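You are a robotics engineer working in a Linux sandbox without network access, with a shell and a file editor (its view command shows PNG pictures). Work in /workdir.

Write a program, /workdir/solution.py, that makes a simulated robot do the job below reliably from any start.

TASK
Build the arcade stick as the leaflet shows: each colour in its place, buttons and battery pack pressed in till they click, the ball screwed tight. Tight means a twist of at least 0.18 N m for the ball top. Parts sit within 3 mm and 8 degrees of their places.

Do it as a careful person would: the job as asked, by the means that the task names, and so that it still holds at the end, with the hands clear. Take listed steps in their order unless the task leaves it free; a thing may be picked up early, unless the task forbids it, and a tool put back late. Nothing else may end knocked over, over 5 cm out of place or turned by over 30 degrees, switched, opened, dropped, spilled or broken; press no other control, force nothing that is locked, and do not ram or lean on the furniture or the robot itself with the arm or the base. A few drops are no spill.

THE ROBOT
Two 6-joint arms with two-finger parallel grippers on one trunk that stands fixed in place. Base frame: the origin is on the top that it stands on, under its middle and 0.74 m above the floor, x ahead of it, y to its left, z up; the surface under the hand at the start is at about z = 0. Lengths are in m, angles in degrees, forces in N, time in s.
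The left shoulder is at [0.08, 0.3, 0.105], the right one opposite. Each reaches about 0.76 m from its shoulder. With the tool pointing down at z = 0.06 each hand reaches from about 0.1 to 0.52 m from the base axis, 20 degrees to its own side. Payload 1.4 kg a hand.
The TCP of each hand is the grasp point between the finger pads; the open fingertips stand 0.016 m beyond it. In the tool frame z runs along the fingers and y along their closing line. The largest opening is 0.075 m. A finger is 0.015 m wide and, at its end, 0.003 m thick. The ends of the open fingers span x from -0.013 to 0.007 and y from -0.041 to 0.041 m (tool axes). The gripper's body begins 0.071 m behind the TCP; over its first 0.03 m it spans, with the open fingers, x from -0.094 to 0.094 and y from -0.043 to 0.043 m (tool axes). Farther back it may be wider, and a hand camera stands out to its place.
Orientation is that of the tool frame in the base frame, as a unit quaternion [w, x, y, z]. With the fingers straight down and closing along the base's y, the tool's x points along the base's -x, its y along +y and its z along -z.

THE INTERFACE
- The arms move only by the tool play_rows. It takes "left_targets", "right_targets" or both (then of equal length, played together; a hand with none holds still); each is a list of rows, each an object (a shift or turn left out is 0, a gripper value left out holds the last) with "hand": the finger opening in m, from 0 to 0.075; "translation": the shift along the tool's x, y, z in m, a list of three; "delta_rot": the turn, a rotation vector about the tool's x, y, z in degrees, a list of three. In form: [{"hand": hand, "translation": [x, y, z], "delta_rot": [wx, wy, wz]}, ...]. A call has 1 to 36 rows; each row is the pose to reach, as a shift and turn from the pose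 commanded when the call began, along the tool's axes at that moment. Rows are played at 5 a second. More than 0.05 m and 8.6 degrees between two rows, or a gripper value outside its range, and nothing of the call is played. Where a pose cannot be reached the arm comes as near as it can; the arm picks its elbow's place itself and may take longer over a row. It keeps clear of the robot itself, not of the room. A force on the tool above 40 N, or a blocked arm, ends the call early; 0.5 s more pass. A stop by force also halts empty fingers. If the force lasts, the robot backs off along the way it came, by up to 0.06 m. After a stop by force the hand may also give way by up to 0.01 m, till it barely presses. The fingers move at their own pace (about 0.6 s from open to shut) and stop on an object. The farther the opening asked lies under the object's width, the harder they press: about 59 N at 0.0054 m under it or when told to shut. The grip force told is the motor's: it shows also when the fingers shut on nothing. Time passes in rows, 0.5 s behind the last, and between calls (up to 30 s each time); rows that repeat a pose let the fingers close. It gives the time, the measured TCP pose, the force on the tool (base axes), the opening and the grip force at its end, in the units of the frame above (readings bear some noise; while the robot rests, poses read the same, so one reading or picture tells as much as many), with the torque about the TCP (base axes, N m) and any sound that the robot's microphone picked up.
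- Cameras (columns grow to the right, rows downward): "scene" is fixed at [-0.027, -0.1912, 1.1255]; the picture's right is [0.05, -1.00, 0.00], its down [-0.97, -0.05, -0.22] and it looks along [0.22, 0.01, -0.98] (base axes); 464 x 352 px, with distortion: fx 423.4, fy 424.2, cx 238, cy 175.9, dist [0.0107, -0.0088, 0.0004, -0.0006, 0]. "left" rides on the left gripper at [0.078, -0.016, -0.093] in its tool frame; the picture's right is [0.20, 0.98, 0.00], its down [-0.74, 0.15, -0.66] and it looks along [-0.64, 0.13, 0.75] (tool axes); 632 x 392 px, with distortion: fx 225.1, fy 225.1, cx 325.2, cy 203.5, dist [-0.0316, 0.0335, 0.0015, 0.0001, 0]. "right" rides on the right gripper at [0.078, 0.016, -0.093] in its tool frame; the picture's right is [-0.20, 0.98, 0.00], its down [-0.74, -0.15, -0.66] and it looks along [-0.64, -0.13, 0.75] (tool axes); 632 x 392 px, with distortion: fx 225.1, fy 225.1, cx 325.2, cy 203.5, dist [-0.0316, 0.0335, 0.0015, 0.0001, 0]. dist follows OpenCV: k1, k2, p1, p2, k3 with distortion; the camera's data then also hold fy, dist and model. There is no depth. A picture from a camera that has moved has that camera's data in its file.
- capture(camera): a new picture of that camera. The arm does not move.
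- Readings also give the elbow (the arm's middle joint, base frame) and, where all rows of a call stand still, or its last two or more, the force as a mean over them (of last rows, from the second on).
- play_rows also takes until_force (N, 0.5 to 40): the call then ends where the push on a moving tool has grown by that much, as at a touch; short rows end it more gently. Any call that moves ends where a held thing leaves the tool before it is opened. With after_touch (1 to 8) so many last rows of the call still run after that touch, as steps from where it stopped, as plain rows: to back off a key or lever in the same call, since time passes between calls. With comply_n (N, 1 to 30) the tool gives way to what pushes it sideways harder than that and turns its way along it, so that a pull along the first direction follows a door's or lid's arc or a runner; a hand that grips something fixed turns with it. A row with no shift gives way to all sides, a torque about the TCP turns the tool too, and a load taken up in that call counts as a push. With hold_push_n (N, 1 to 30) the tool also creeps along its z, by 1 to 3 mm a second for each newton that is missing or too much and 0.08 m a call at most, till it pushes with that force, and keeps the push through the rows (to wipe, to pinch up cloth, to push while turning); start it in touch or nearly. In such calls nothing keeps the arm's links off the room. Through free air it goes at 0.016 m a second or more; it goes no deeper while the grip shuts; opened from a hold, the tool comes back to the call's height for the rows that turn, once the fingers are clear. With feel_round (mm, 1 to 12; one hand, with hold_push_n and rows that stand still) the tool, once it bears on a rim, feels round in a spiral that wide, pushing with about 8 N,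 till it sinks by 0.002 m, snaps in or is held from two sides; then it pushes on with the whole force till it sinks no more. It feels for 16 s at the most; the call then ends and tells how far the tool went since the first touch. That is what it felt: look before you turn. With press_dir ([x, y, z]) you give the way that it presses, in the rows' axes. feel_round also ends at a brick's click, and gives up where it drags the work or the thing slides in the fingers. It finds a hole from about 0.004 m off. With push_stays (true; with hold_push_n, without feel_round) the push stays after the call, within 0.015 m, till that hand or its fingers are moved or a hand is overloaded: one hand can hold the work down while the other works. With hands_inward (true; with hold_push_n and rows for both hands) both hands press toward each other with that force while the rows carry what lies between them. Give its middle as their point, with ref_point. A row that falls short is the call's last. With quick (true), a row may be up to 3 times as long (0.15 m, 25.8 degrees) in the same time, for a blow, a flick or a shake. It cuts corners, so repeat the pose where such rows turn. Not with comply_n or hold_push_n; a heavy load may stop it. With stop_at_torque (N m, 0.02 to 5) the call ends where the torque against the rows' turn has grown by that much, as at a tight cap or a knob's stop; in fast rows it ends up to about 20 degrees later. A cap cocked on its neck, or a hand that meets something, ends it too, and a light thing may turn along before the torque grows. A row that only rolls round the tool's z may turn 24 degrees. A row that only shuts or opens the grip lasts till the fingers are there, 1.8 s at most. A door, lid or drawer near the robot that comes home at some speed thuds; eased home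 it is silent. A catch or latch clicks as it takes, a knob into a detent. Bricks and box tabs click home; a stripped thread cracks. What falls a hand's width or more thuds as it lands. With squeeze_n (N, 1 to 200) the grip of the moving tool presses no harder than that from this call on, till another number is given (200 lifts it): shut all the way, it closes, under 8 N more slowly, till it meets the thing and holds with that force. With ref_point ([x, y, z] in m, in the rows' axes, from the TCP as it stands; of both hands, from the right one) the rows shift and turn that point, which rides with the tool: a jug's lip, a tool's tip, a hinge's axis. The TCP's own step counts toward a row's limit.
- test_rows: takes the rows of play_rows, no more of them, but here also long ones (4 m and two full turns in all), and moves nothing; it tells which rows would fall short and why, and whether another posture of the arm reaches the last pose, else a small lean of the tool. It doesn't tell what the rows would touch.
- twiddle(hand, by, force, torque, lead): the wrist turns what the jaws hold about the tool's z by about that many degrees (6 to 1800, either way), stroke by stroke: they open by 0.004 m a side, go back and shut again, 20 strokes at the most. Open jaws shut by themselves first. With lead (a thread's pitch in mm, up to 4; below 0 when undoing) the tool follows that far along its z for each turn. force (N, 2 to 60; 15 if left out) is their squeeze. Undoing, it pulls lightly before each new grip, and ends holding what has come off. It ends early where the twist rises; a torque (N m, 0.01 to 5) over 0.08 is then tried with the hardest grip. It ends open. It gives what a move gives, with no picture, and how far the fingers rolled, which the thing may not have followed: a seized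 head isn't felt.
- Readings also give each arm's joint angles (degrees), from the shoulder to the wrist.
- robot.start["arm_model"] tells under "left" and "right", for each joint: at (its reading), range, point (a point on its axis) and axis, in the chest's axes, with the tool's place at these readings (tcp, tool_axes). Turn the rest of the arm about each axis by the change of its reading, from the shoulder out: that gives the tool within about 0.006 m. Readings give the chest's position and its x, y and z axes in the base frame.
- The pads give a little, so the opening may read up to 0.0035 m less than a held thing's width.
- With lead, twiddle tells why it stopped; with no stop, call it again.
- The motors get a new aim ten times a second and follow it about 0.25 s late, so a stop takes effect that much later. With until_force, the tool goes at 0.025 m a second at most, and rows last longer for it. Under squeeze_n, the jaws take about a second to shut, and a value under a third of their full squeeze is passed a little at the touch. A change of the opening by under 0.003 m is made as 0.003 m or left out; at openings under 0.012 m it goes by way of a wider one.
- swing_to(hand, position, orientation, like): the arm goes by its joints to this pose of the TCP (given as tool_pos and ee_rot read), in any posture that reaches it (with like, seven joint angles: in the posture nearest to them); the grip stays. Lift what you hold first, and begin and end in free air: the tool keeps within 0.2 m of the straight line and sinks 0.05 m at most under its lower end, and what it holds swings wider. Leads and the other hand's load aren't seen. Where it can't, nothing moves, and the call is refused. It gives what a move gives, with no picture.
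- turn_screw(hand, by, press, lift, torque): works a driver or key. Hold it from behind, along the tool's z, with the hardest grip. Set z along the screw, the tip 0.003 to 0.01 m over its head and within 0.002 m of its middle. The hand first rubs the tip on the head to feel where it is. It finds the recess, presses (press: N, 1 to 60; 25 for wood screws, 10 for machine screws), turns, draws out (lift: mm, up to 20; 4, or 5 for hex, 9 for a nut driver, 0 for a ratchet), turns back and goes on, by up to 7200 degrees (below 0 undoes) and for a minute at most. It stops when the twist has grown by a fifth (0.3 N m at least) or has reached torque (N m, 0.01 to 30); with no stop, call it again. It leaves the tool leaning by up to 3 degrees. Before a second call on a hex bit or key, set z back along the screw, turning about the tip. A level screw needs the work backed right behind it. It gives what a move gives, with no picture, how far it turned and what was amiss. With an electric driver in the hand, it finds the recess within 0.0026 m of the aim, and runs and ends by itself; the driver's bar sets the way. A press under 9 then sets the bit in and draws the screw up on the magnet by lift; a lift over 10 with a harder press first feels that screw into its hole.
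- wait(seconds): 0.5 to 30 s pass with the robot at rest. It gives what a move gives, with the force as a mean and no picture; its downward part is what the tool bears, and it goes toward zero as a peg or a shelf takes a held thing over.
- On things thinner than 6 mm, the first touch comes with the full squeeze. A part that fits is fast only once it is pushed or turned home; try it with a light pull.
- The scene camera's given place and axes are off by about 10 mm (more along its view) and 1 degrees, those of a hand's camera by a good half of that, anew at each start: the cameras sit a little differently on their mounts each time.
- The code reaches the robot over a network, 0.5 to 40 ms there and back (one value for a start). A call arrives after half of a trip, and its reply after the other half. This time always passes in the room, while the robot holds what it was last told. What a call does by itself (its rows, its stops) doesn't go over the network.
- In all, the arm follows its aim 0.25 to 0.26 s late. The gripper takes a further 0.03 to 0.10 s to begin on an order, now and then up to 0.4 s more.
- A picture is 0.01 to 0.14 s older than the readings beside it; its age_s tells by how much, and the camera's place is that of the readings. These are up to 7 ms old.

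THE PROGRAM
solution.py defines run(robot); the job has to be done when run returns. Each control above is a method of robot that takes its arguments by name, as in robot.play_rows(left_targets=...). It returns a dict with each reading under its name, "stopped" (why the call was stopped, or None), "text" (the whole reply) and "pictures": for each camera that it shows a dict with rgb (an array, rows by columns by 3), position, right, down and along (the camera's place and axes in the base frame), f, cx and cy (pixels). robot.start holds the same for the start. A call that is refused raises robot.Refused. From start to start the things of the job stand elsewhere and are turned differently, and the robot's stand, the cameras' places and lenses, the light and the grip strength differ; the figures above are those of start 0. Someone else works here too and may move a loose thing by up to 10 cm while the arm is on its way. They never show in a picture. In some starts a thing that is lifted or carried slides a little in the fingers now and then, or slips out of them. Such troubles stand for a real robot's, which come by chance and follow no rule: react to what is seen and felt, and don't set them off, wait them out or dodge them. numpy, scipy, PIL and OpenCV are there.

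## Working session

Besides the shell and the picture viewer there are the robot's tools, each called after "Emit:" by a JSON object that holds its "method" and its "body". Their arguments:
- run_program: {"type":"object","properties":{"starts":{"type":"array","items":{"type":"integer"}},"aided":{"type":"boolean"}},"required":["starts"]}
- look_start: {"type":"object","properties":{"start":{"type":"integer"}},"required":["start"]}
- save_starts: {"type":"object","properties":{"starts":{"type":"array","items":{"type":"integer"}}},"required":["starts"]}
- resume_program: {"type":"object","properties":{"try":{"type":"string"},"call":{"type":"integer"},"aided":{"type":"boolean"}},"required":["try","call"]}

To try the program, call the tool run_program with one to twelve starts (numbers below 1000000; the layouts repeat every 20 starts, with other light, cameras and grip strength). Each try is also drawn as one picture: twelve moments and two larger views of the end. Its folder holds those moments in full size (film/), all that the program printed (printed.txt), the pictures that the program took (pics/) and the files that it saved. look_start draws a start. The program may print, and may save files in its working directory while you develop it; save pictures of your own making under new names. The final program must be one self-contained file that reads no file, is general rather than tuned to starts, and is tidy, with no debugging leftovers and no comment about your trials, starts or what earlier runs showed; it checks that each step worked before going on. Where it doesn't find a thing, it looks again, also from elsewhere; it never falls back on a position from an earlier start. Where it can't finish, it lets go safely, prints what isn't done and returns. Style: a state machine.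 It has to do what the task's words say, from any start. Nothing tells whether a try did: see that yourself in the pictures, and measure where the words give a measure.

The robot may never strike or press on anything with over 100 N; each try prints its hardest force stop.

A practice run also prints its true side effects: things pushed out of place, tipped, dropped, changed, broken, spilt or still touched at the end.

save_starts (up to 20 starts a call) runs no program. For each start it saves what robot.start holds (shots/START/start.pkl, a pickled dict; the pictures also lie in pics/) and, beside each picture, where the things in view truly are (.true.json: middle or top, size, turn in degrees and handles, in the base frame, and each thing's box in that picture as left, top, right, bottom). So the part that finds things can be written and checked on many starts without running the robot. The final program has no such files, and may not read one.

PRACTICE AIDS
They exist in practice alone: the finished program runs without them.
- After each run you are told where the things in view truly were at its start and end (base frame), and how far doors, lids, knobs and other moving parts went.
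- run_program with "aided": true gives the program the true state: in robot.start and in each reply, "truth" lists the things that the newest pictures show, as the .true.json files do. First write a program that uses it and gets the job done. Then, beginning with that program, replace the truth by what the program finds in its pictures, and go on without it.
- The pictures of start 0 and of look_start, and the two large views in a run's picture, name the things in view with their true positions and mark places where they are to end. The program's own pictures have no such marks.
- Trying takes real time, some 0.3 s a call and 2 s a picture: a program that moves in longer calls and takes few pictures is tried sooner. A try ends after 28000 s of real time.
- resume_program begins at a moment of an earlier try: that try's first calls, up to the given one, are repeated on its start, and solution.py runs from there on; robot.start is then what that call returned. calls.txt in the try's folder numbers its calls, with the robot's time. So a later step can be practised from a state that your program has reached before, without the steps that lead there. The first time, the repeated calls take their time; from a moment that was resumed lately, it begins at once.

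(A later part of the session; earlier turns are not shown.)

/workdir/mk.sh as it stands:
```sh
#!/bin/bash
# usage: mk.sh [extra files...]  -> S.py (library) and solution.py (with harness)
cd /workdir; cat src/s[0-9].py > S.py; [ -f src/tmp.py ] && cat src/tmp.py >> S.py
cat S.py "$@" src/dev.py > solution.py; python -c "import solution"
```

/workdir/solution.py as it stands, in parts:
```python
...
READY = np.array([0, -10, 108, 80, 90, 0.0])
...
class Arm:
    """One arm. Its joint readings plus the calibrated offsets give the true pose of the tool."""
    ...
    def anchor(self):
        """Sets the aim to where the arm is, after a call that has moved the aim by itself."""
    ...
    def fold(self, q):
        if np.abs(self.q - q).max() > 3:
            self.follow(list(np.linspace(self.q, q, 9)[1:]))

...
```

Emit:
{"method": "run_program", "body": {"starts": [312,313,314,315,316,317,318,319,320,321,322,323], "aided": false}}

```text
start 312: the program ran to its end; ended at 1061 s after 645 calls; force stops 0; side effects: none; picture: runs/030_start312/film.png
truly, at the start (base frame, m): arcade stick case middle [0.261, -0.343, 0.044], turned -86.0 degrees; dust cover middle [0.314, -0.147, 0.004], turned -76.0 degrees; lever sleeve middle [0.386, -0.14, 0.011], turned -50.0 degrees; red arcade button middle [0.257, -0.544, 0.014], turned -70.0 degrees; yellow arcade button middle [0.099, -0.087, 0.014], turned -63.0 degrees; blue arcade button middle [0.171, -0.097, 0.014], turned -124.0 degrees; orange arcade button middle [0.092, -0.594, 0.014], turned -100.0 degrees; white arcade button middle [0.245, -0.044, 0.014], turned -93.0 degrees; purple arcade button middle [0.249, -0.133, 0.014], turned -89.0 degrees; pink arcade button middle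 [0.082, -0.516, 0.014], turned -88.0 degrees; small black button middle [0.397, -0.486, 0.014], turned -84.0 degrees; small black button middle [0.326, -0.541, 0.014], turned -89.0 degrees; battery pack middle [0.387, -0.601, 0.016], turned -81.0 degrees; ball top middle [0.421, -0.089, 0.016], turned -114.0 degrees; leaflet middle [0.536, -0.362, 0.133], turned -87.0 degrees; folded white t-shirt middle [0.294, 0.12, 0.031], turned -89.0 degrees
truly, at the end (base frame, m): arcade stick case middle [0.26, -0.343, 0.044], turned -86.0 degrees; dust cover middle [0.233, -0.25, 0.05], turned -154.0 degrees; lever sleeve middle [0.233, -0.25, 0.065], turned -110.0 degrees; red arcade button middle [0.264, -0.331, 0.046], turned 4.0 degrees; yellow arcade button middle [0.276, -0.375, 0.046], turned -169.0 degrees; green arcade button middle [0.279, -0.418, 0.046], turned -61.0 degrees; blue arcade button middle [0.276, -0.463, 0.046], turned -112.0 degrees; orange arcade button middle [0.218, -0.334, 0.046], turned -88.0 degrees; white arcade button middle [0.23, -0.377, 0.046], turned -120.0 degrees; purple arcade button middle [0.233, -0.421, 0.046], turned -75.0 degrees; pink arcade button middle [0.23, -0.466, 0.046], turned -116.0 degrees; small black button middle [0.33, -0.447, 0.046], turned 49.0 degrees; small black button middle [0.327, -0.401, 0.046], turned 34.0 degrees; battery pack middle [0.312, -0.265, 0.042], turned -86.0 degrees; ball top middle [0.233, -0.25, 0.091], turned -163.0 degrees; leaflet middle [0.536, -0.362, 0.133], turned -87.0 degrees
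orange button: it does not go in
The arcade stick is built.

start 313: the program ran to its end; ended at 1257 s after 747 calls; force stops 0; side effects: none; picture: runs/030_start313/film.png
truly, at the start (base frame, m): arcade stick case middle [0.298, -0.038, 0.044], turned -86.0 degrees; dust cover middle [0.312, 0.181, 0.004], turned -69.0 degrees; lever sleeve middle [0.384, 0.182, 0.011], turned -64.0 degrees; red arcade button middle [0.275, -0.234, 0.014], turned -92.0 degrees; yellow arcade button middle [0.13, 0.17, 0.014], turned -121.0 degrees; green arcade button middle [0.379, -0.319, 0.014], turned -97.0 degrees; blue arcade button middle [0.066, 0.145, 0.014], turned -78.0 degrees; orange arcade button middle [0.173, -0.325, 0.014], turned -90.0 degrees; white arcade button middle [0.212, 0.249, 0.014], turned -99.0 degrees; purple arcade button middle [0.223, 0.192, 0.014], turned -75.0 degrees; pink arcade button middle [0.167, -0.237, 0.014], turned -120.0 degrees; small black button middle [0.382, -0.231, 0.014], turned -87.0 degrees; small black button middle [0.325, -0.245, 0.014], turned -100.0 degrees; battery pack middle [0.465, -0.266, 0.016], turned -89.0 degrees; ball top middle [0.377, 0.233, 0.016], turned -69.0 degrees; folded white t-shirt middle [0.294, 0.42, 0.031], turned -89.0 degrees
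truly, at the end (base frame, m): arcade stick case middle [0.297, -0.037, 0.044], turned -86.0 degrees; dust cover middle [0.269, 0.055, 0.05], turned -96.0 degrees; lever sleeve middle [0.269, 0.056, 0.065], turned 16.0 degrees; red arcade button middle [0.301, -0.025, 0.046], turned -17.0 degrees; yellow arcade button middle [0.314, -0.068, 0.046], turned -176.0 degrees; green arcade button middle [0.317, -0.112, 0.046], turned -14.0 degrees; blue arcade button middle [0.314, -0.157, 0.046], turned -74.0 degrees; orange arcade button middle [0.255, -0.028, 0.046], turned -36.0 degrees; white arcade button middle [0.268, -0.072, 0.046], turned 166.0 degrees; purple arcade button middle [0.271, -0.116, 0.046], turned 138.0 degrees; pink arcade button middle [0.268, -0.16, 0.046], turned -15.0 degrees; small black button middle [0.365, -0.095, 0.046], turned -3.0 degrees; small black button middle [0.368, -0.141, 0.046], turned 14.0 degrees; battery pack middle [0.348, 0.041, 0.042], turned 94.0 degrees; ball top middle [0.269, 0.056, 0.091], turned 150.0 degrees; folded white t-shirt middle [0.294, 0.42, 0.031], turned -89.0 degrees
blue button: set down for a new grasp
orange button: not where it was
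battery pack: it does not go in
sleeve: it does not go in
The arcade stick is built.

start 314: the program ran to its end; ended at 1014 s after 633 calls; force stops 0; side effects: none; picture: runs/030_start314/film.png
truly, at the start (base frame, m): arcade stick case middle [0.229, -0.217, 0.044], turned -91.0 degrees; dust cover middle [0.289, -0.022, 0.004], turned -89.0 degrees; lever sleeve middle [0.368, 0.04, 0.011], turned -77.0 degrees; red arcade button middle [0.133, -0.425, 0.014], turned -117.0 degrees; yellow arcade button middle [0.105, -0.01, 0.014], turned -77.0 degrees; green arcade button middle [0.254, -0.453, 0.014], turned -101.0 degrees; blue arcade button middle [0.073, -0.09, 0.014], turned -77.0 degrees; orange arcade button middle [0.24, -0.538, 0.014], turned -53.0 degrees; white arcade button middle [0.245, 0.044, 0.014], turned -122.0 degrees; purple arcade button middle [0.201, -0.025, 0.014], turned -79.0 degrees; pink arcade button middle [0.191, -0.437, 0.014], turned -96.0 degrees; small black button middle [0.348, -0.399, 0.014], turned -84.0 degrees; small black button middle [0.307, -0.549, 0.014], turned -98.0 degrees; battery pack middle [0.379, -0.516, 0.016], turned -94.0 degrees; ball top middle [0.379, -0.007, 0.016], turned -95.0 degrees; folded white t-shirt middle [0.294, 0.22, 0.031], turned -89.0 degrees
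truly, at the end (base frame, m): arcade stick case middle [0.229, -0.217, 0.044], turned -91.0 degrees; dust cover middle [0.209, -0.122, 0.05], turned -158.0 degrees; red arcade button middle [0.233, -0.205, 0.046], turned -78.0 degrees; yellow arcade button middle [0.243, -0.249, 0.046], turned -35.0 degrees; green arcade button middle [0.242, -0.293, 0.046], turned 20.0 degrees; blue arcade button middle [0.236, -0.337, 0.046], turned -48.0 degrees; orange arcade button middle [0.187, -0.204, 0.046], turned -93.0 degrees; white arcade button middle [0.197, -0.248, 0.046], turned -152.0 degrees; purple arcade button middle [0.196, -0.292, 0.046], turned 121.0 degrees; pink arcade button middle [0.19, -0.336, 0.046], turned 4.0 degrees; small black button middle [0.291, -0.326, 0.046], turned 66.0 degrees; small black button middle [0.291, -0.28, 0.046], turned -78.0 degrees; battery pack middle [0.286, -0.143, 0.042], turned 89.0 degrees; ball top middle [0.209, -0.121, 0.091], turned 163.0 degrees; leaflet middle [0.521, -0.263, 0.133], turned -90.0 degrees
The arcade stick is built.

start 315: the program ran to its end; ended at 1043 s after 619 calls; force stops 0; side effects: none; picture: runs/030_start315/film.png
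truly, at the start (base frame, m): arcade stick case middle [0.23, -0.236, 0.044], turned -92.0 degrees; dust cover middle [0.343, -0.04, 0.004], turned -88.0 degrees; lever sleeve middle [0.261, 0.069, 0.011], turned -83.0 degrees; red arcade button middle [0.363, -0.359, 0.014], turned -70.0 degrees; yellow arcade button middle [0.172, 0.038, 0.014], turned -126.0 degrees; green arcade button middle [0.266, -0.462, 0.014], turned -101.0 degrees; blue arcade button middle [0.068, -0.107, 0.014], turned -54.0 degrees; orange arcade button middle [0.108, -0.45, 0.014], turned -108.0 degrees; white arcade button middle [0.152, -0.027, 0.014], turned -70.0 degrees; purple arcade button middle [0.247, -0.006, 0.014], turned -72.0 degrees; pink arcade button middle [0.189, -0.439, 0.014], turned -86.0 degrees; small black button middle [0.32, -0.424, 0.014], turned -79.0 degrees; small black button middle [0.252, -0.542, 0.014], turned -109.0 degrees; battery pack middle [0.379, -0.5, 0.016], turned -76.0 degrees; ball top middle [0.373, 0.033, 0.016], turned -110.0 degrees; folded white t-shirt middle [0.294, 0.22, 0.031], turned -89.0 degrees
truly, at the end (base frame, m): arcade stick case middle [0.23, -0.236, 0.044], turned -92.0 degrees; dust cover middle [0.211, -0.14, 0.05], turned -161.0 degrees; lever sleeve middle [0.211, -0.14, 0.065], turned -56.0 degrees; red arcade button middle [0.234, -0.224, 0.046], turned -141.0 degrees; yellow arcade button middle [0.242, -0.268, 0.046], turned -128.0 degrees; green arcade button middle [0.241, -0.312, 0.046], turned 17.0 degrees; blue arcade button middle [0.233, -0.356, 0.046], turned 14.0 degrees; orange arcade button middle [0.188, -0.222, 0.046], turned -10.0 degrees; white arcade button middle [0.197, -0.267, 0.046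], turned 178.0 degrees; purple arcade button middle [0.195, -0.311, 0.046], turned -54.0 degrees; pink arcade button middle [0.188, -0.354, 0.046], turned -98.0 degrees; small black button middle [0.29, -0.3, 0.046], turned 30.0 degrees; small black button middle [0.289, -0.346, 0.046], turned 157.0 degrees; battery pack middle [0.288, -0.163, 0.042], turned 88.0 degrees; ball top middle [0.211, -0.14, 0.091], turned 63.0 degrees; leaflet middle [0.525, -0.211, 0.133], turned -88.0 degrees
The arcade stick is built.

start 316: the program ran to its end; ended at 1195 s after 708 calls; force stops 0; side effects: none; picture: runs/030_start316/film.png
truly, at the start (base frame, m): arcade stick case middle [0.289, -0.236, 0.044], turned -81.0 degrees; dust cover middle [0.315, -0.006, 0.004], turned -91.0 degrees; lever sleeve middle [0.329, 0.064, 0.011], turned -104.0 degrees; red arcade button middle [0.265, -0.446, 0.014], turned -107.0 degrees; yellow arcade button middle [0.188, 0.053, 0.014], turned -104.0 degrees; green arcade button middle [0.244, -0.511, 0.014], turned -108.0 degrees; blue arcade button middle [0.118, -0.129, 0.014], turned -111.0 degrees; white arcade button middle [0.274, 0.046, 0.014], turned -91.0 degrees; purple arcade button middle [0.378, -0.016, 0.014], turned -68.0 degrees; pink arcade button middle [0.14, -0.419, 0.014], turned -91.0 degrees; small black button middle [0.324, -0.451, 0.014], turned -97.0 degrees; small black button middle [0.302, -0.538, 0.014], turned -81.0 degrees; battery pack middle [0.403, -0.465, 0.016], turned -83.0 degrees; ball top middle [0.382, 0.054, 0.016], turned -115.0 degrees; folded white t-shirt middle [0.294, 0.22, 0.031], turned -89.0 degrees; folded yellow t-shirt middle [0.286, 0.212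, 0.01], turned -91.0 degrees
truly, at the end (base frame, m): arcade stick case middle [0.289, -0.236, 0.044], turned -82.0 degrees; dust cover middle [0.254, -0.146, 0.05], turned -123.0 degrees; lever sleeve middle [0.254, -0.145, 0.065], turned 74.0 degrees; red arcade button middle [0.292, -0.224, 0.046], turned -68.0 degrees; yellow arcade button middle [0.308, -0.266, 0.046], turned -103.0 degrees; green arcade button middle [0.314, -0.309, 0.046], turned -38.0 degrees; blue arcade button middle [0.315, -0.354, 0.046], turned 139.0 degrees; orange arcade button middle [0.246, -0.23, 0.046], turned 20.0 degrees; white arcade button middle [0.262, -0.272, 0.046], turned -93.0 degrees; purple arcade button middle [0.269, -0.316, 0.046], turned 65.0 degrees; pink arcade button middle [0.269, -0.36, 0.046], turned 138.0 degrees; small black button middle [0.361, -0.288, 0.046], turned -18.0 degrees; small black button middle [0.368, -0.334, 0.046], turned -28.0 degrees; battery pack middle [0.334, -0.154, 0.042], turned -81.0 degrees; ball top middle [0.254, -0.145, 0.091], turned -27.0 degrees; leaflet middle [0.571, -0.171, 0.133], turned -86.0 degrees
red button: it does not go in
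sleeve: it does not go in
sleeve: it does not go in
sleeve: it does not go in
ball top: it does not go in
ball top: it does not go in
The arcade stick is built.

start 317: the program ran to its end; ended at 1145 s after 716 calls; force stops 0; side effects: none; picture: runs/030_start317/film.png
truly, at the start (base frame, m): arcade stick case middle [0.227, -0.229, 0.044], turned -92.0 degrees; dust cover middle [0.34, -0.024, 0.004], turned -83.0 degrees; lever sleeve middle [0.32, 0.065, 0.011], turned -97.0 degrees; red arcade button middle [0.25, -0.43, 0.014], turned -110.0 degrees; yellow arcade button middle [0.115, -0.041, 0.014], turned -85.0 degrees; green arcade button middle [0.257, -0.528, 0.014], turned -102.0 degrees; blue arcade button middle [0.178, -0.019, 0.014], turned -116.0 degrees; orange arcade button middle [0.124, -0.44, 0.014], turned -86.0 degrees; white arcade button middle [0.262, 0.041, 0.014], turned -85.0 degrees; purple arcade button middle [0.26, -0.024, 0.014], turned -107.0 degrees; pink arcade button middle [0.181, -0.434, 0.014], turned -92.0 degrees; small black button middle [0.378, -0.326, 0.014], turned -124.0 degrees; small black button middle [0.419, -0.499, 0.014], turned -117.0 degrees; battery pack middle [0.494, -0.435, 0.016], turned -59.0 degrees; ball top middle [0.382, -0.108, 0.016], turned -100.0 degrees; folded white t-shirt middle [0.294, 0.22, 0.031], turned -89.0 degrees
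truly, at the end (base frame, m): arcade stick case middle [0.227, -0.229, 0.044], turned -92.0 degrees; dust cover middle [0.21, -0.134, 0.05], turned -145.0 degrees; red arcade button middle [0.232, -0.217, 0.046], turned -34.0 degrees; yellow arcade button middle [0.24, -0.262, 0.046], turned -102.0 degrees; green arcade button middle [0.239, -0.306, 0.046], turned -165.0 degrees; blue arcade button middle [0.231, -0.349, 0.046], turned 81.0 degrees; orange arcade button middle [0.186, -0.216, 0.046], turned 2.0 degrees; white arcade button middle [0.194, -0.26, 0.046], turned 114.0 degrees; purple arcade button middle [0.193, -0.304, 0.046], turned -129.0 degrees; small black button middle [0.286, -0.339, 0.046], turned 23.0 degrees; small black button middle [0.288, -0.293, 0.046], turned -49.0 degrees; battery pack middle [0.286, -0.156, 0.042], turned 88.0 degrees; ball top middle [0.209, -0.133, 0.091], turned 172.0 degrees; leaflet middle [0.555, -0.135, 0.133], turned -95.0 degrees
yellow button: not where it was
green button: stopped in row 6 (right hand): the held thing left the tool; the commanded pose is now the measured one
green button: dropped
green button: set down for a new grasp
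green button: it lies otherwise
green button: set down for a new grasp
green button: set down for a new grasp
The arcade stick is built.

start 318: the program ran to its end; ended at 1092 s after 660 calls; force stops 0; side effects: none; picture: runs/030_start318/film.png
truly, at the start (base frame, m): arcade stick case middle [0.252, -0.212, 0.044], turned -89.0 degrees; dust cover middle [0.329, -0.025, 0.004], turned -98.0 degrees; lever sleeve middle [0.391, -0.064, 0.011], turned -79.0 degrees; red arcade button middle [0.256, -0.406, 0.014], turned -84.0 degrees; yellow arcade button middle [0.09, 0.034, 0.014], turned -113.0 degrees; green arcade button middle [0.26, -0.473, 0.014], turned -99.0 degrees; blue arcade button middle [0.07, -0.075, 0.014], turned -58.0 degrees; orange arcade button middle [0.08, -0.451, 0.014], turned -59.0 degrees; white arcade button middle [0.22, 0.036, 0.014], turned -76.0 degrees; purple arcade button middle [0.193, -0.021, 0.014], turned -97.0 degrees; pink arcade button middle [0.169, -0.421, 0.014], turned -82.0 degrees; small black button middle [0.324, -0.445, 0.014], turned -84.0 degrees; small black button middle [0.269, -0.555, 0.014], turned -122.0 degrees; battery pack middle [0.431, -0.494, 0.016], turned -79.0 degrees; ball top middle [0.367, 0.035, 0.016], turned -88.0 degrees; folded white t-shirt middle [0.294, 0.22, 0.031], turned -89.0 degrees
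truly, at the end (base frame, m): arcade stick case middle [0.223, -0.205, 0.044], turned -89.0 degrees; dust cover middle [0.2, -0.11, 0.05], turned -143.0 degrees; lever sleeve middle [0.199, -0.11, 0.065], turned -34.0 degrees; red arcade button middle [0.226, -0.193, 0.046], turned -3.0 degrees; yellow arcade button middle [0.237, -0.237, 0.046], turned -3.0 degrees; green arcade button middle [0.238, -0.281, 0.046], turned 13.0 degrees; blue arcade button middle [0.232, -0.325, 0.046], turned 2.0 degrees; orange arcade button middle [0.18, -0.193, 0.046], turned 53.0 degrees; white arcade button middle [0.191, -0.237, 0.046], turned -175.0 degrees; purple arcade button middle [0.192, -0.281, 0.046], turned 164.0 degrees; pink arcade button middle [0.186, -0.325, 0.046], turned 31.0 degrees; small black button middle [0.286, -0.266, 0.046], turned -3.0 degrees; small black button middle [0.287, -0.312, 0.046], turned -90.0 degrees; battery pack middle [0.278, -0.129, 0.042], turned 91.0 degrees; ball top middle [0.199, -0.11, 0.091], turned 130.0 degrees; leaflet middle [0.525, -0.194, 0.133], turned -93.0 degrees
sleeve: it does not go in
The arcade stick is built.

start 319: the program ran to its end; ended at 1141 s after 699 calls; force stops 0; side effects: none; picture: runs/030_start319/film.png
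truly, at the start (base frame, m): arcade stick case middle [0.277, -0.325, 0.044], turned -83.0 degrees; dust cover middle [0.322, -0.111, 0.004], turned -77.0 degrees; lever sleeve middle [0.308, -0.038, 0.011], turned -121.0 degrees; red arcade button middle [0.266, -0.528, 0.014], turned -85.0 degrees; yellow arcade button middle [0.08, -0.152, 0.014], turned -114.0 degrees; green arcade button middle [0.266, -0.644, 0.014], turned -112.0 degrees; blue arcade button middle [0.152, -0.123, 0.014], turned -95.0 degrees; orange arcade button middle [0.134, -0.634, 0.014], turned -70.0 degrees; white arcade button middle [0.239, -0.043, 0.014], turned -121.0 degrees; purple arcade button middle [0.238, -0.115, 0.014], turned -63.0 degrees; pink arcade button middle [0.113, -0.424, 0.014], turned -86.0 degrees; small black button middle [0.333, -0.548, 0.014], turned -100.0 degrees; small black button middle [0.334, -0.632, 0.014], turned -93.0 degrees; battery pack middle [0.419, -0.581, 0.016], turned -60.0 degrees; ball top middle [0.393, -0.077, 0.016], turned -121.0 degrees; leaflet middle [0.54, -0.248, 0.133], turned -93.0 degrees
truly, at the end (base frame, m): arcade stick case middle [0.277, -0.325, 0.044], turned -82.0 degrees; dust cover middle [0.243, -0.234, 0.05], turned -130.0 degrees; red arcade button middle [0.279, -0.312, 0.046], turned 2.0 degrees; yellow arcade button middle [0.295, -0.355, 0.046], turned -86.0 degrees; green arcade button middle [0.3, -0.398, 0.046], turned 125.0 degrees; blue arcade button middle [0.3, -0.443, 0.046], turned 83.0 degrees; orange arcade button middle [0.233, -0.318, 0.046], turned -64.0 degrees; white arcade button middle [0.249, -0.361, 0.046], turned -144.0 degrees; purple arcade button middle [0.255, -0.404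, 0.046], turned 124.0 degrees; pink arcade button middle [0.255, -0.449, 0.046], turned -109.0 degrees; small black button middle [0.347, -0.378, 0.046], turned 6.0 degrees; small black button middle [0.353, -0.424, 0.046], turned 144.0 degrees; battery pack middle [0.322, -0.243, 0.042], turned -82.0 degrees; ball top middle [0.242, -0.234, 0.091], turned 132.0 degrees; leaflet middle [0.54, -0.248, 0.133], turned -93.0 degrees
battery pack: stopped in row 5 (right hand): the held thing left the tool; the commanded pose is now the measured one
battery pack: dropped
The arcade stick is built.

start 320: the program ran to its end; ended at 1096 s after 654 calls; force stops 0; side effects: none; picture: runs/030_start320/film.png
truly, at the start (base frame, m): arcade stick case middle [0.211, -0.311, 0.044], turned -89.0 degrees; dust cover middle [0.346, -0.24, 0.004], turned -60.0 degrees; lever sleeve middle [0.386, -0.121, 0.011], turned -85.0 degrees; red arcade button middle [0.266, -0.523, 0.014], turned -98.0 degrees; yellow arcade button middle [0.173, -0.068, 0.014], turned -67.0 degrees; green arcade button middle [0.268, -0.648, 0.014], turned -116.0 degrees; blue arcade button middle [0.171, -0.125, 0.014], turned -88.0 degrees; orange arcade button middle [0.135, -0.615, 0.014], turned -91.0 degrees; white arcade button middle [0.245, -0.069, 0.014], turned -91.0 degrees; purple arcade button middle [0.257, -0.121, 0.014], turned -98.0 degrees; pink arcade button middle [0.074, -0.482, 0.014], turned -112.0 degrees; small black button middle [0.269, -0.589, 0.014], turned -85.0 degrees; small black button middle [0.319, -0.572, 0.014], turned -72.0 degrees; battery pack middle [0.373, -0.557, 0.016], turned -94.0 degrees; ball top middle [0.385,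 -0.044, 0.016], turned -97.0 degrees; leaflet middle [0.541, -0.339, 0.133], turned -95.0 degrees
truly, at the end (base frame, m): arcade stick case middle [0.211, -0.312, 0.044], turned -89.0 degrees; dust cover middle [0.187, -0.216, 0.05], turned -90.0 degrees; red arcade button middle [0.215, -0.3, 0.046], turned 23.0 degrees; yellow arcade button middle [0.226, -0.343, 0.046], turned -46.0 degrees; green arcade button middle [0.227, -0.387, 0.046], turned 24.0 degrees; blue arcade button middle [0.221, -0.432, 0.046], turned 63.0 degrees; orange arcade button middle [0.169, -0.3, 0.046], turned -161.0 degrees; white arcade button middle [0.18, -0.344, 0.046], turned 120.0 degrees; purple arcade button middle [0.181, -0.388, 0.046], turned 52.0 degrees; pink arcade button middle [0.175, -0.432, 0.046], turned -131.0 degrees; small black button middle [0.275, -0.373, 0.046], turned -55.0 degrees; small black button middle [0.276, -0.419, 0.046], turned 37.0 degrees; battery pack middle [0.266, -0.236, 0.042], turned -89.0 degrees; ball top middle [0.188, -0.217, 0.091], turned -149.0 degrees; leaflet middle [0.541, -0.339, 0.133], turned -95.0 degrees
The arcade stick is built.

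start 321: the program ran to its end; ended at 1043 s after 634 calls; force stops 0; side effects: none; picture: runs/030_start321/film.png
truly, at the start (base frame, m): arcade stick case middle [0.255, -0.221, 0.044], turned -89.0 degrees; dust cover middle [0.26, 0.029, 0.004], turned -91.0 degrees; lever sleeve middle [0.368, 0.018, 0.011], turned -115.0 degrees; red arcade button middle [0.261, -0.442, 0.014], turned -93.0 degrees; yellow arcade button middle [0.143, 0.051, 0.014], turned -89.0 degrees; blue arcade button middle [0.094, -0.144, 0.014], turned -104.0 degrees; orange arcade button middle [0.069, -0.456, 0.014], turned -69.0 degrees; white arcade button middle [0.202, 0.057, 0.014], turned -69.0 degrees; purple arcade button middle [0.381, -0.128, 0.014], turned -89.0 degrees; small black button middle [0.379, -0.418, 0.014], turned -95.0 degrees; small black button middle [0.381, -0.495, 0.014], turned -55.0 degrees; battery pack middle [0.473, -0.441, 0.016], turned -59.0 degrees; ball top middle [0.395, -0.063, 0.016], turned -73.0 degrees; folded white t-shirt middle [0.294, 0.22, 0.031], turned -89.0 degrees; folded yellow t-shirt middle [0.286, 0.212, 0.01], turned -91.0 degrees; leaflet middle [0.563, -0.133, 0.133], turned -91.0 degrees
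truly, at the end (base frame, m): arcade stick case middle [0.254, -0.162, 0.044], turned -90.0 degrees; dust cover middle [0.232, -0.067, 0.05], turned 139.0 degrees; red arcade button middle [0.258, -0.15, 0.046], turned -12.0 degrees; yellow arcade button middle [0.268, -0.194, 0.046], turned -148.0 degrees; green arcade button middle [0.268, -0.238, 0.046], turned -37.0 degrees; blue arcade button middle [0.262, -0.282, 0.046], turned -99.0 degrees; orange arcade button middle [0.212, -0.15, 0.046], turned 73.0 degrees; white arcade button middle [0.222, -0.194, 0.046], turned -79.0 degrees; purple arcade button middle [0.222, -0.238, 0.046], turned 33.0 degrees; pink arcade button middle [0.216, -0.282, 0.046], turned -91.0 degrees; small black button middle [0.317, -0.224, 0.046], turned -25.0 degrees; small black button middle [0.317, -0.27, 0.046], turned 55.0 degrees; battery pack middle [0.31, -0.087, 0.042], turned 91.0 degrees; leaflet middle [0.563, -0.133, 0.133], turned -91.0 degrees
The arcade stick is built.

start 322: the program ran to its end; ended at 1366 s after 883 calls; force stops 0; side effects: none; picture: runs/030_start322/film.png
truly, at the start (base frame, m): arcade stick case middle [0.282, -0.144, 0.044], turned -94.0 degrees; dust cover middle [0.34, 0.085, 0.004], turned -63.0 degrees; lever sleeve middle [0.31, 0.139, 0.011], turned -61.0 degrees; red arcade button middle [0.249, -0.337, 0.014], turned -99.0 degrees; yellow arcade button middle [0.153, 0.148, 0.014], turned -60.0 degrees; green arcade button middle [0.256, -0.414, 0.014], turned -107.0 degrees; blue arcade button middle [0.099, 0.008, 0.014], turned -97.0 degrees; orange arcade button middle [0.111, -0.417, 0.014], turned -110.0 degrees; white arcade button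 middle [0.238, 0.136, 0.014], turned -126.0 degrees; purple arcade button middle [0.254, 0.059, 0.014], turned -92.0 degrees; small black button middle [0.393, -0.345, 0.014], turned -69.0 degrees; small black button middle [0.313, -0.451, 0.014], turned -83.0 degrees; battery pack middle [0.384, -0.421, 0.016], turned -83.0 degrees; ball top middle [0.425, 0.126, 0.016], turned -100.0 degrees; folded white t-shirt middle [0.294, 0.32, 0.031], turned -89.0 degrees; folded yellow t-shirt middle [0.286, 0.312, 0.01], turned -91.0 degrees
truly, at the end (base frame, m): arcade stick case middle [0.283, -0.144, 0.044], turned -94.0 degrees; dust cover middle [0.268, -0.047, 0.05], turned 177.0 degrees; lever sleeve middle [0.268, -0.047, 0.065], turned 154.0 degrees; red arcade button middle [0.288, -0.132, 0.046], turned 7.0 degrees; yellow arcade button middle [0.295, -0.176, 0.046], turned -38.0 degrees; green arcade button middle [0.292, -0.22, 0.046], turned -27.0 degrees; blue arcade button middle [0.283, -0.264, 0.046], turned 99.0 degrees; orange arcade button middle [0.242, -0.129, 0.046], turned 76.0 degrees; white arcade button middle [0.249, -0.173, 0.046], turned 59.0 degrees; purple arcade button middle [0.246, -0.217, 0.046], turned -106.0 degrees; pink arcade button middle [0.237, -0.261, 0.046], turned 72.0 degrees; small black button middle [0.338, -0.256, 0.046], turned 107.0 degrees; small black button middle [0.342, -0.21, 0.046], turned -47.0 degrees; battery pack middle [0.344, -0.073, 0.042], turned 86.0 degrees; ball top middle [0.268, -0.047, 0.091], turned 89.0 degrees; folded white t-shirt middle [0.294, 0.32, 0.031], turned -89.0 degrees
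blue button: it does not go in
blue button: it does not go in
blue button: it does not go in
blue button: it does not go in
blue button: set down for a new grasp
orange button: something is in the way
pink button: set down for a new grasp
dust cover: not where it was
The arcade stick is built.

start 323: the program ran to its end; ended at 1178 s after 705 calls; force stops 0; side effects: none; picture: runs/030_start323/film.png
truly, at the start (base frame, m): arcade stick case middle [0.258, -0.023, 0.044], turned -85.0 degrees; dust cover middle [0.321, 0.182, 0.004], turned -110.0 degrees; lever sleeve middle [0.404, 0.112, 0.011], turned -113.0 degrees; red arcade button middle [0.371, -0.252, 0.014], turned -89.0 degrees; yellow arcade button middle [0.124, 0.21, 0.014], turned -115.0 degrees; green arcade button middle [0.25, -0.266, 0.014], turned -74.0 degrees; blue arcade button middle [0.076, 0.077, 0.014], turned -71.0 degrees; orange arcade button middle [0.141, -0.298, 0.014], turned -71.0 degrees; white arcade button middle [0.217, 0.247, 0.014], turned -110.0 degrees; purple arcade button middle [0.239, 0.181, 0.014], turned -122.0 degrees; pink arcade button middle [0.094, -0.152, 0.014], turned -96.0 degrees; small black button middle [0.307, -0.25, 0.014], turned -68.0 degrees; small black button middle [0.324, -0.332, 0.014], turned -55.0 degrees; battery pack middle [0.466, -0.236, 0.016], turned -75.0 degrees; ball top middle [0.392, 0.252, 0.016], turned -99.0 degrees; folded white t-shirt middle [0.294, 0.42, 0.031], turned -89.0 degrees
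truly, at the end (base frame, m): arcade stick case middle [0.258, -0.023, 0.044], turned -85.0 degrees; dust cover middle [0.227, 0.07, 0.05], turned 171.0 degrees; lever sleeve middle [0.227, 0.069, 0.065], turned -50.0 degrees; red arcade button middle [0.261, -0.011, 0.046], turned -33.0 degrees; yellow arcade button middle [0.275, -0.054, 0.046], turned -50.0 degrees; green arcade button middle [0.279, -0.097, 0.046], turned 71.0 degrees; blue arcade button middle [0.277, -0.142, 0.046], turned 23.0 degrees; orange arcade button middle [0.215, -0.015, 0.046], turned 47.0 degrees; white arcade button middle [0.229, -0.058, 0.046], turned -164.0 degrees; purple arcade button middle [0.233, -0.102, 0.046], turned -118.0 degrees; pink arcade button middle [0.232, -0.146, 0.046], turned -122.0 degrees; small black button middle [0.327, -0.079, 0.046], turned -33.0 degrees; small black button middle [0.331, -0.125, 0.046], turned 40.0 degrees; battery pack middle [0.307, 0.057, 0.042], turned -84.0 degrees; ball top middle [0.227, 0.069, 0.091], turned -57.0 degrees; folded white t-shirt middle [0.294, 0.42, 0.031], turned -89.0 degrees
orange button: set down for a new grasp
The arcade stick is built.
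```

View /workdir/runs/030_start321/film.png

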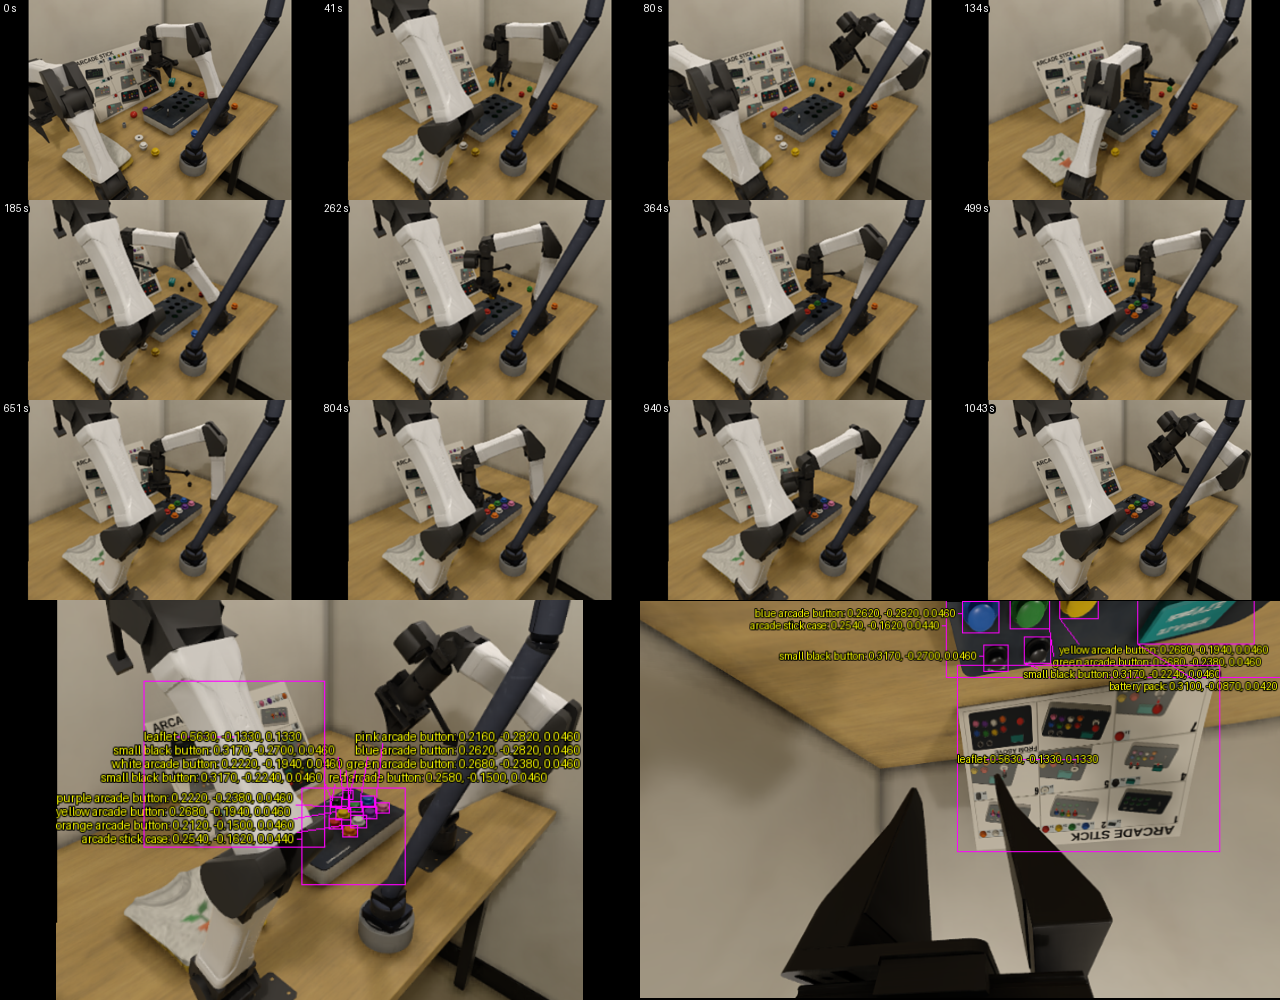

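```bash
cd /workdir && cp solution.py final_030.py; ls runs/030_start321; head -30 runs/030_start321/calls.txt | cut -c1-200; cat runs/030_start321/printed.txt | tail -5; ls runs/030_start321/pics | tail -8; grep -c "" runs/030_start321/calls.txt; grep -i -c snap runs/030_start321/calls.txt
```

```text
calls.txt
film
film.png
pics
printed.txt
solution.py
1 3.5 s play_rows
2 5.8 s play_rows
3 6.8 s play_rows
4 6.8 s capture
5 7.9 s play_rows
6 7.9 s capture
7 9.1 s play_rows
8 9.1 s capture
9 10.3 s play_rows
10 10.3 s capture
11 13.7 s play_rows
12 16.1 s play_rows
13 17.0 s play_rows
14 17.0 s capture
15 18.6 s play_rows
16 18.6 s capture
17 19.7 s play_rows
18 19.8 s capture
19 20.9 s play_rows
20 20.9 s capture
21 23.8 s play_rows
22 23.8 s capture
23 28.3 s play_rows
24 30.6 s play_rows
25 31.4 s swing_to
26 35.3 s play_rows
27 35.3 s capture
28 40.9 s play_rows
29 41.0 s capture
30 41.4 s test_rows
The arcade stick is built.
572_right.json
572_right.png
580_right.json
580_right.png
587_right.json
587_right.png
589_right.json
589_right.png
634
0
```

```bash
cd /workdir && cat final_030.py > solution.py && cat >> solution.py <<'EOF'


def run(robot):
    left, right = Arm(robot, "left"), Arm(robot, "right")
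    left.anchor(); left.fold(READY); right.anchor(); right.fold(READY); right.fold(READY + [0, 0, 0, 0, 0, 60])
    for camera in ("scene", "left", "right"):
        robot.capture(camera=camera)
EOF
python -c "import solution"
```

```text
(no output)
```

Emit:
{"method": "resume_program", "body": {"try": "030_start321", "call": 634, "aided": true}}

```text
start 321: the program ran to its end; ended at 1055 s after 8 calls; force stops 0; side effects: none; picture: runs/031_start321/film.png
truly, at the start (base frame, m): arcade stick case middle [0.255, -0.221, 0.044], turned -89.0 degrees; dust cover middle [0.26, 0.029, 0.004], turned -91.0 degrees; lever sleeve middle [0.368, 0.018, 0.011], turned -115.0 degrees; red arcade button middle [0.261, -0.442, 0.014], turned -93.0 degrees; yellow arcade button middle [0.143, 0.051, 0.014], turned -89.0 degrees; blue arcade button middle [0.094, -0.144, 0.014], turned -104.0 degrees; orange arcade button middle [0.069, -0.456, 0.014], turned -69.0 degrees; white arcade button middle [0.202, 0.057, 0.014], turned -69.0 degrees; purple arcade button middle [0.381, -0.128, 0.014], turned -89.0 degrees; small black button middle [0.379, -0.418, 0.014], turned -95.0 degrees; small black button middle [0.381, -0.495, 0.014], turned -55.0 degrees; battery pack middle [0.473, -0.441, 0.016], turned -59.0 degrees; ball top middle [0.395, -0.063, 0.016], turned -73.0 degrees; folded white t-shirt middle [0.294, 0.22, 0.031], turned -89.0 degrees; folded yellow t-shirt middle [0.286, 0.212, 0.01], turned -91.0 degrees; leaflet middle [0.563, -0.133, 0.133], turned -91.0 degrees
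truly, at the end (base frame, m): arcade stick case middle [0.254, -0.162, 0.044], turned -90.0 degrees; dust cover middle [0.232, -0.067, 0.05], turned 139.0 degrees; lever sleeve middle [0.232, -0.067, 0.065], turned 144.0 degrees; red arcade button middle [0.258, -0.15, 0.046], turned -12.0 degrees; yellow arcade button middle [0.268, -0.194, 0.046], turned -148.0 degrees; green arcade button middle [0.268, -0.238, 0.046], turned -37.0 degrees; blue arcade button middle [0.262, -0.282, 0.046], turned -99.0 degrees; orange arcade button middle [0.212, -0.15, 0.046], turned 73.0 degrees; white arcade button middle [0.222, -0.194, 0.046], turned -79.0 degrees; purple arcade button middle [0.222, -0.238, 0.046], turned 33.0 degrees; pink arcade button middle [0.216, -0.282, 0.046], turned -91.0 degrees; small black button middle [0.317, -0.224, 0.046], turned -25.0 degrees; small black button middle [0.317, -0.27, 0.046], turned 55.0 degrees; battery pack middle [0.31, -0.087, 0.042], turned 91.0 degrees; ball top middle [0.232, -0.067, 0.091], turned -163.0 degrees; folded white t-shirt middle [0.294, 0.22, 0.031], turned -89.0 degrees
```

```bash
cd /workdir && ./mk.sh
```

```text
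(no output)
```

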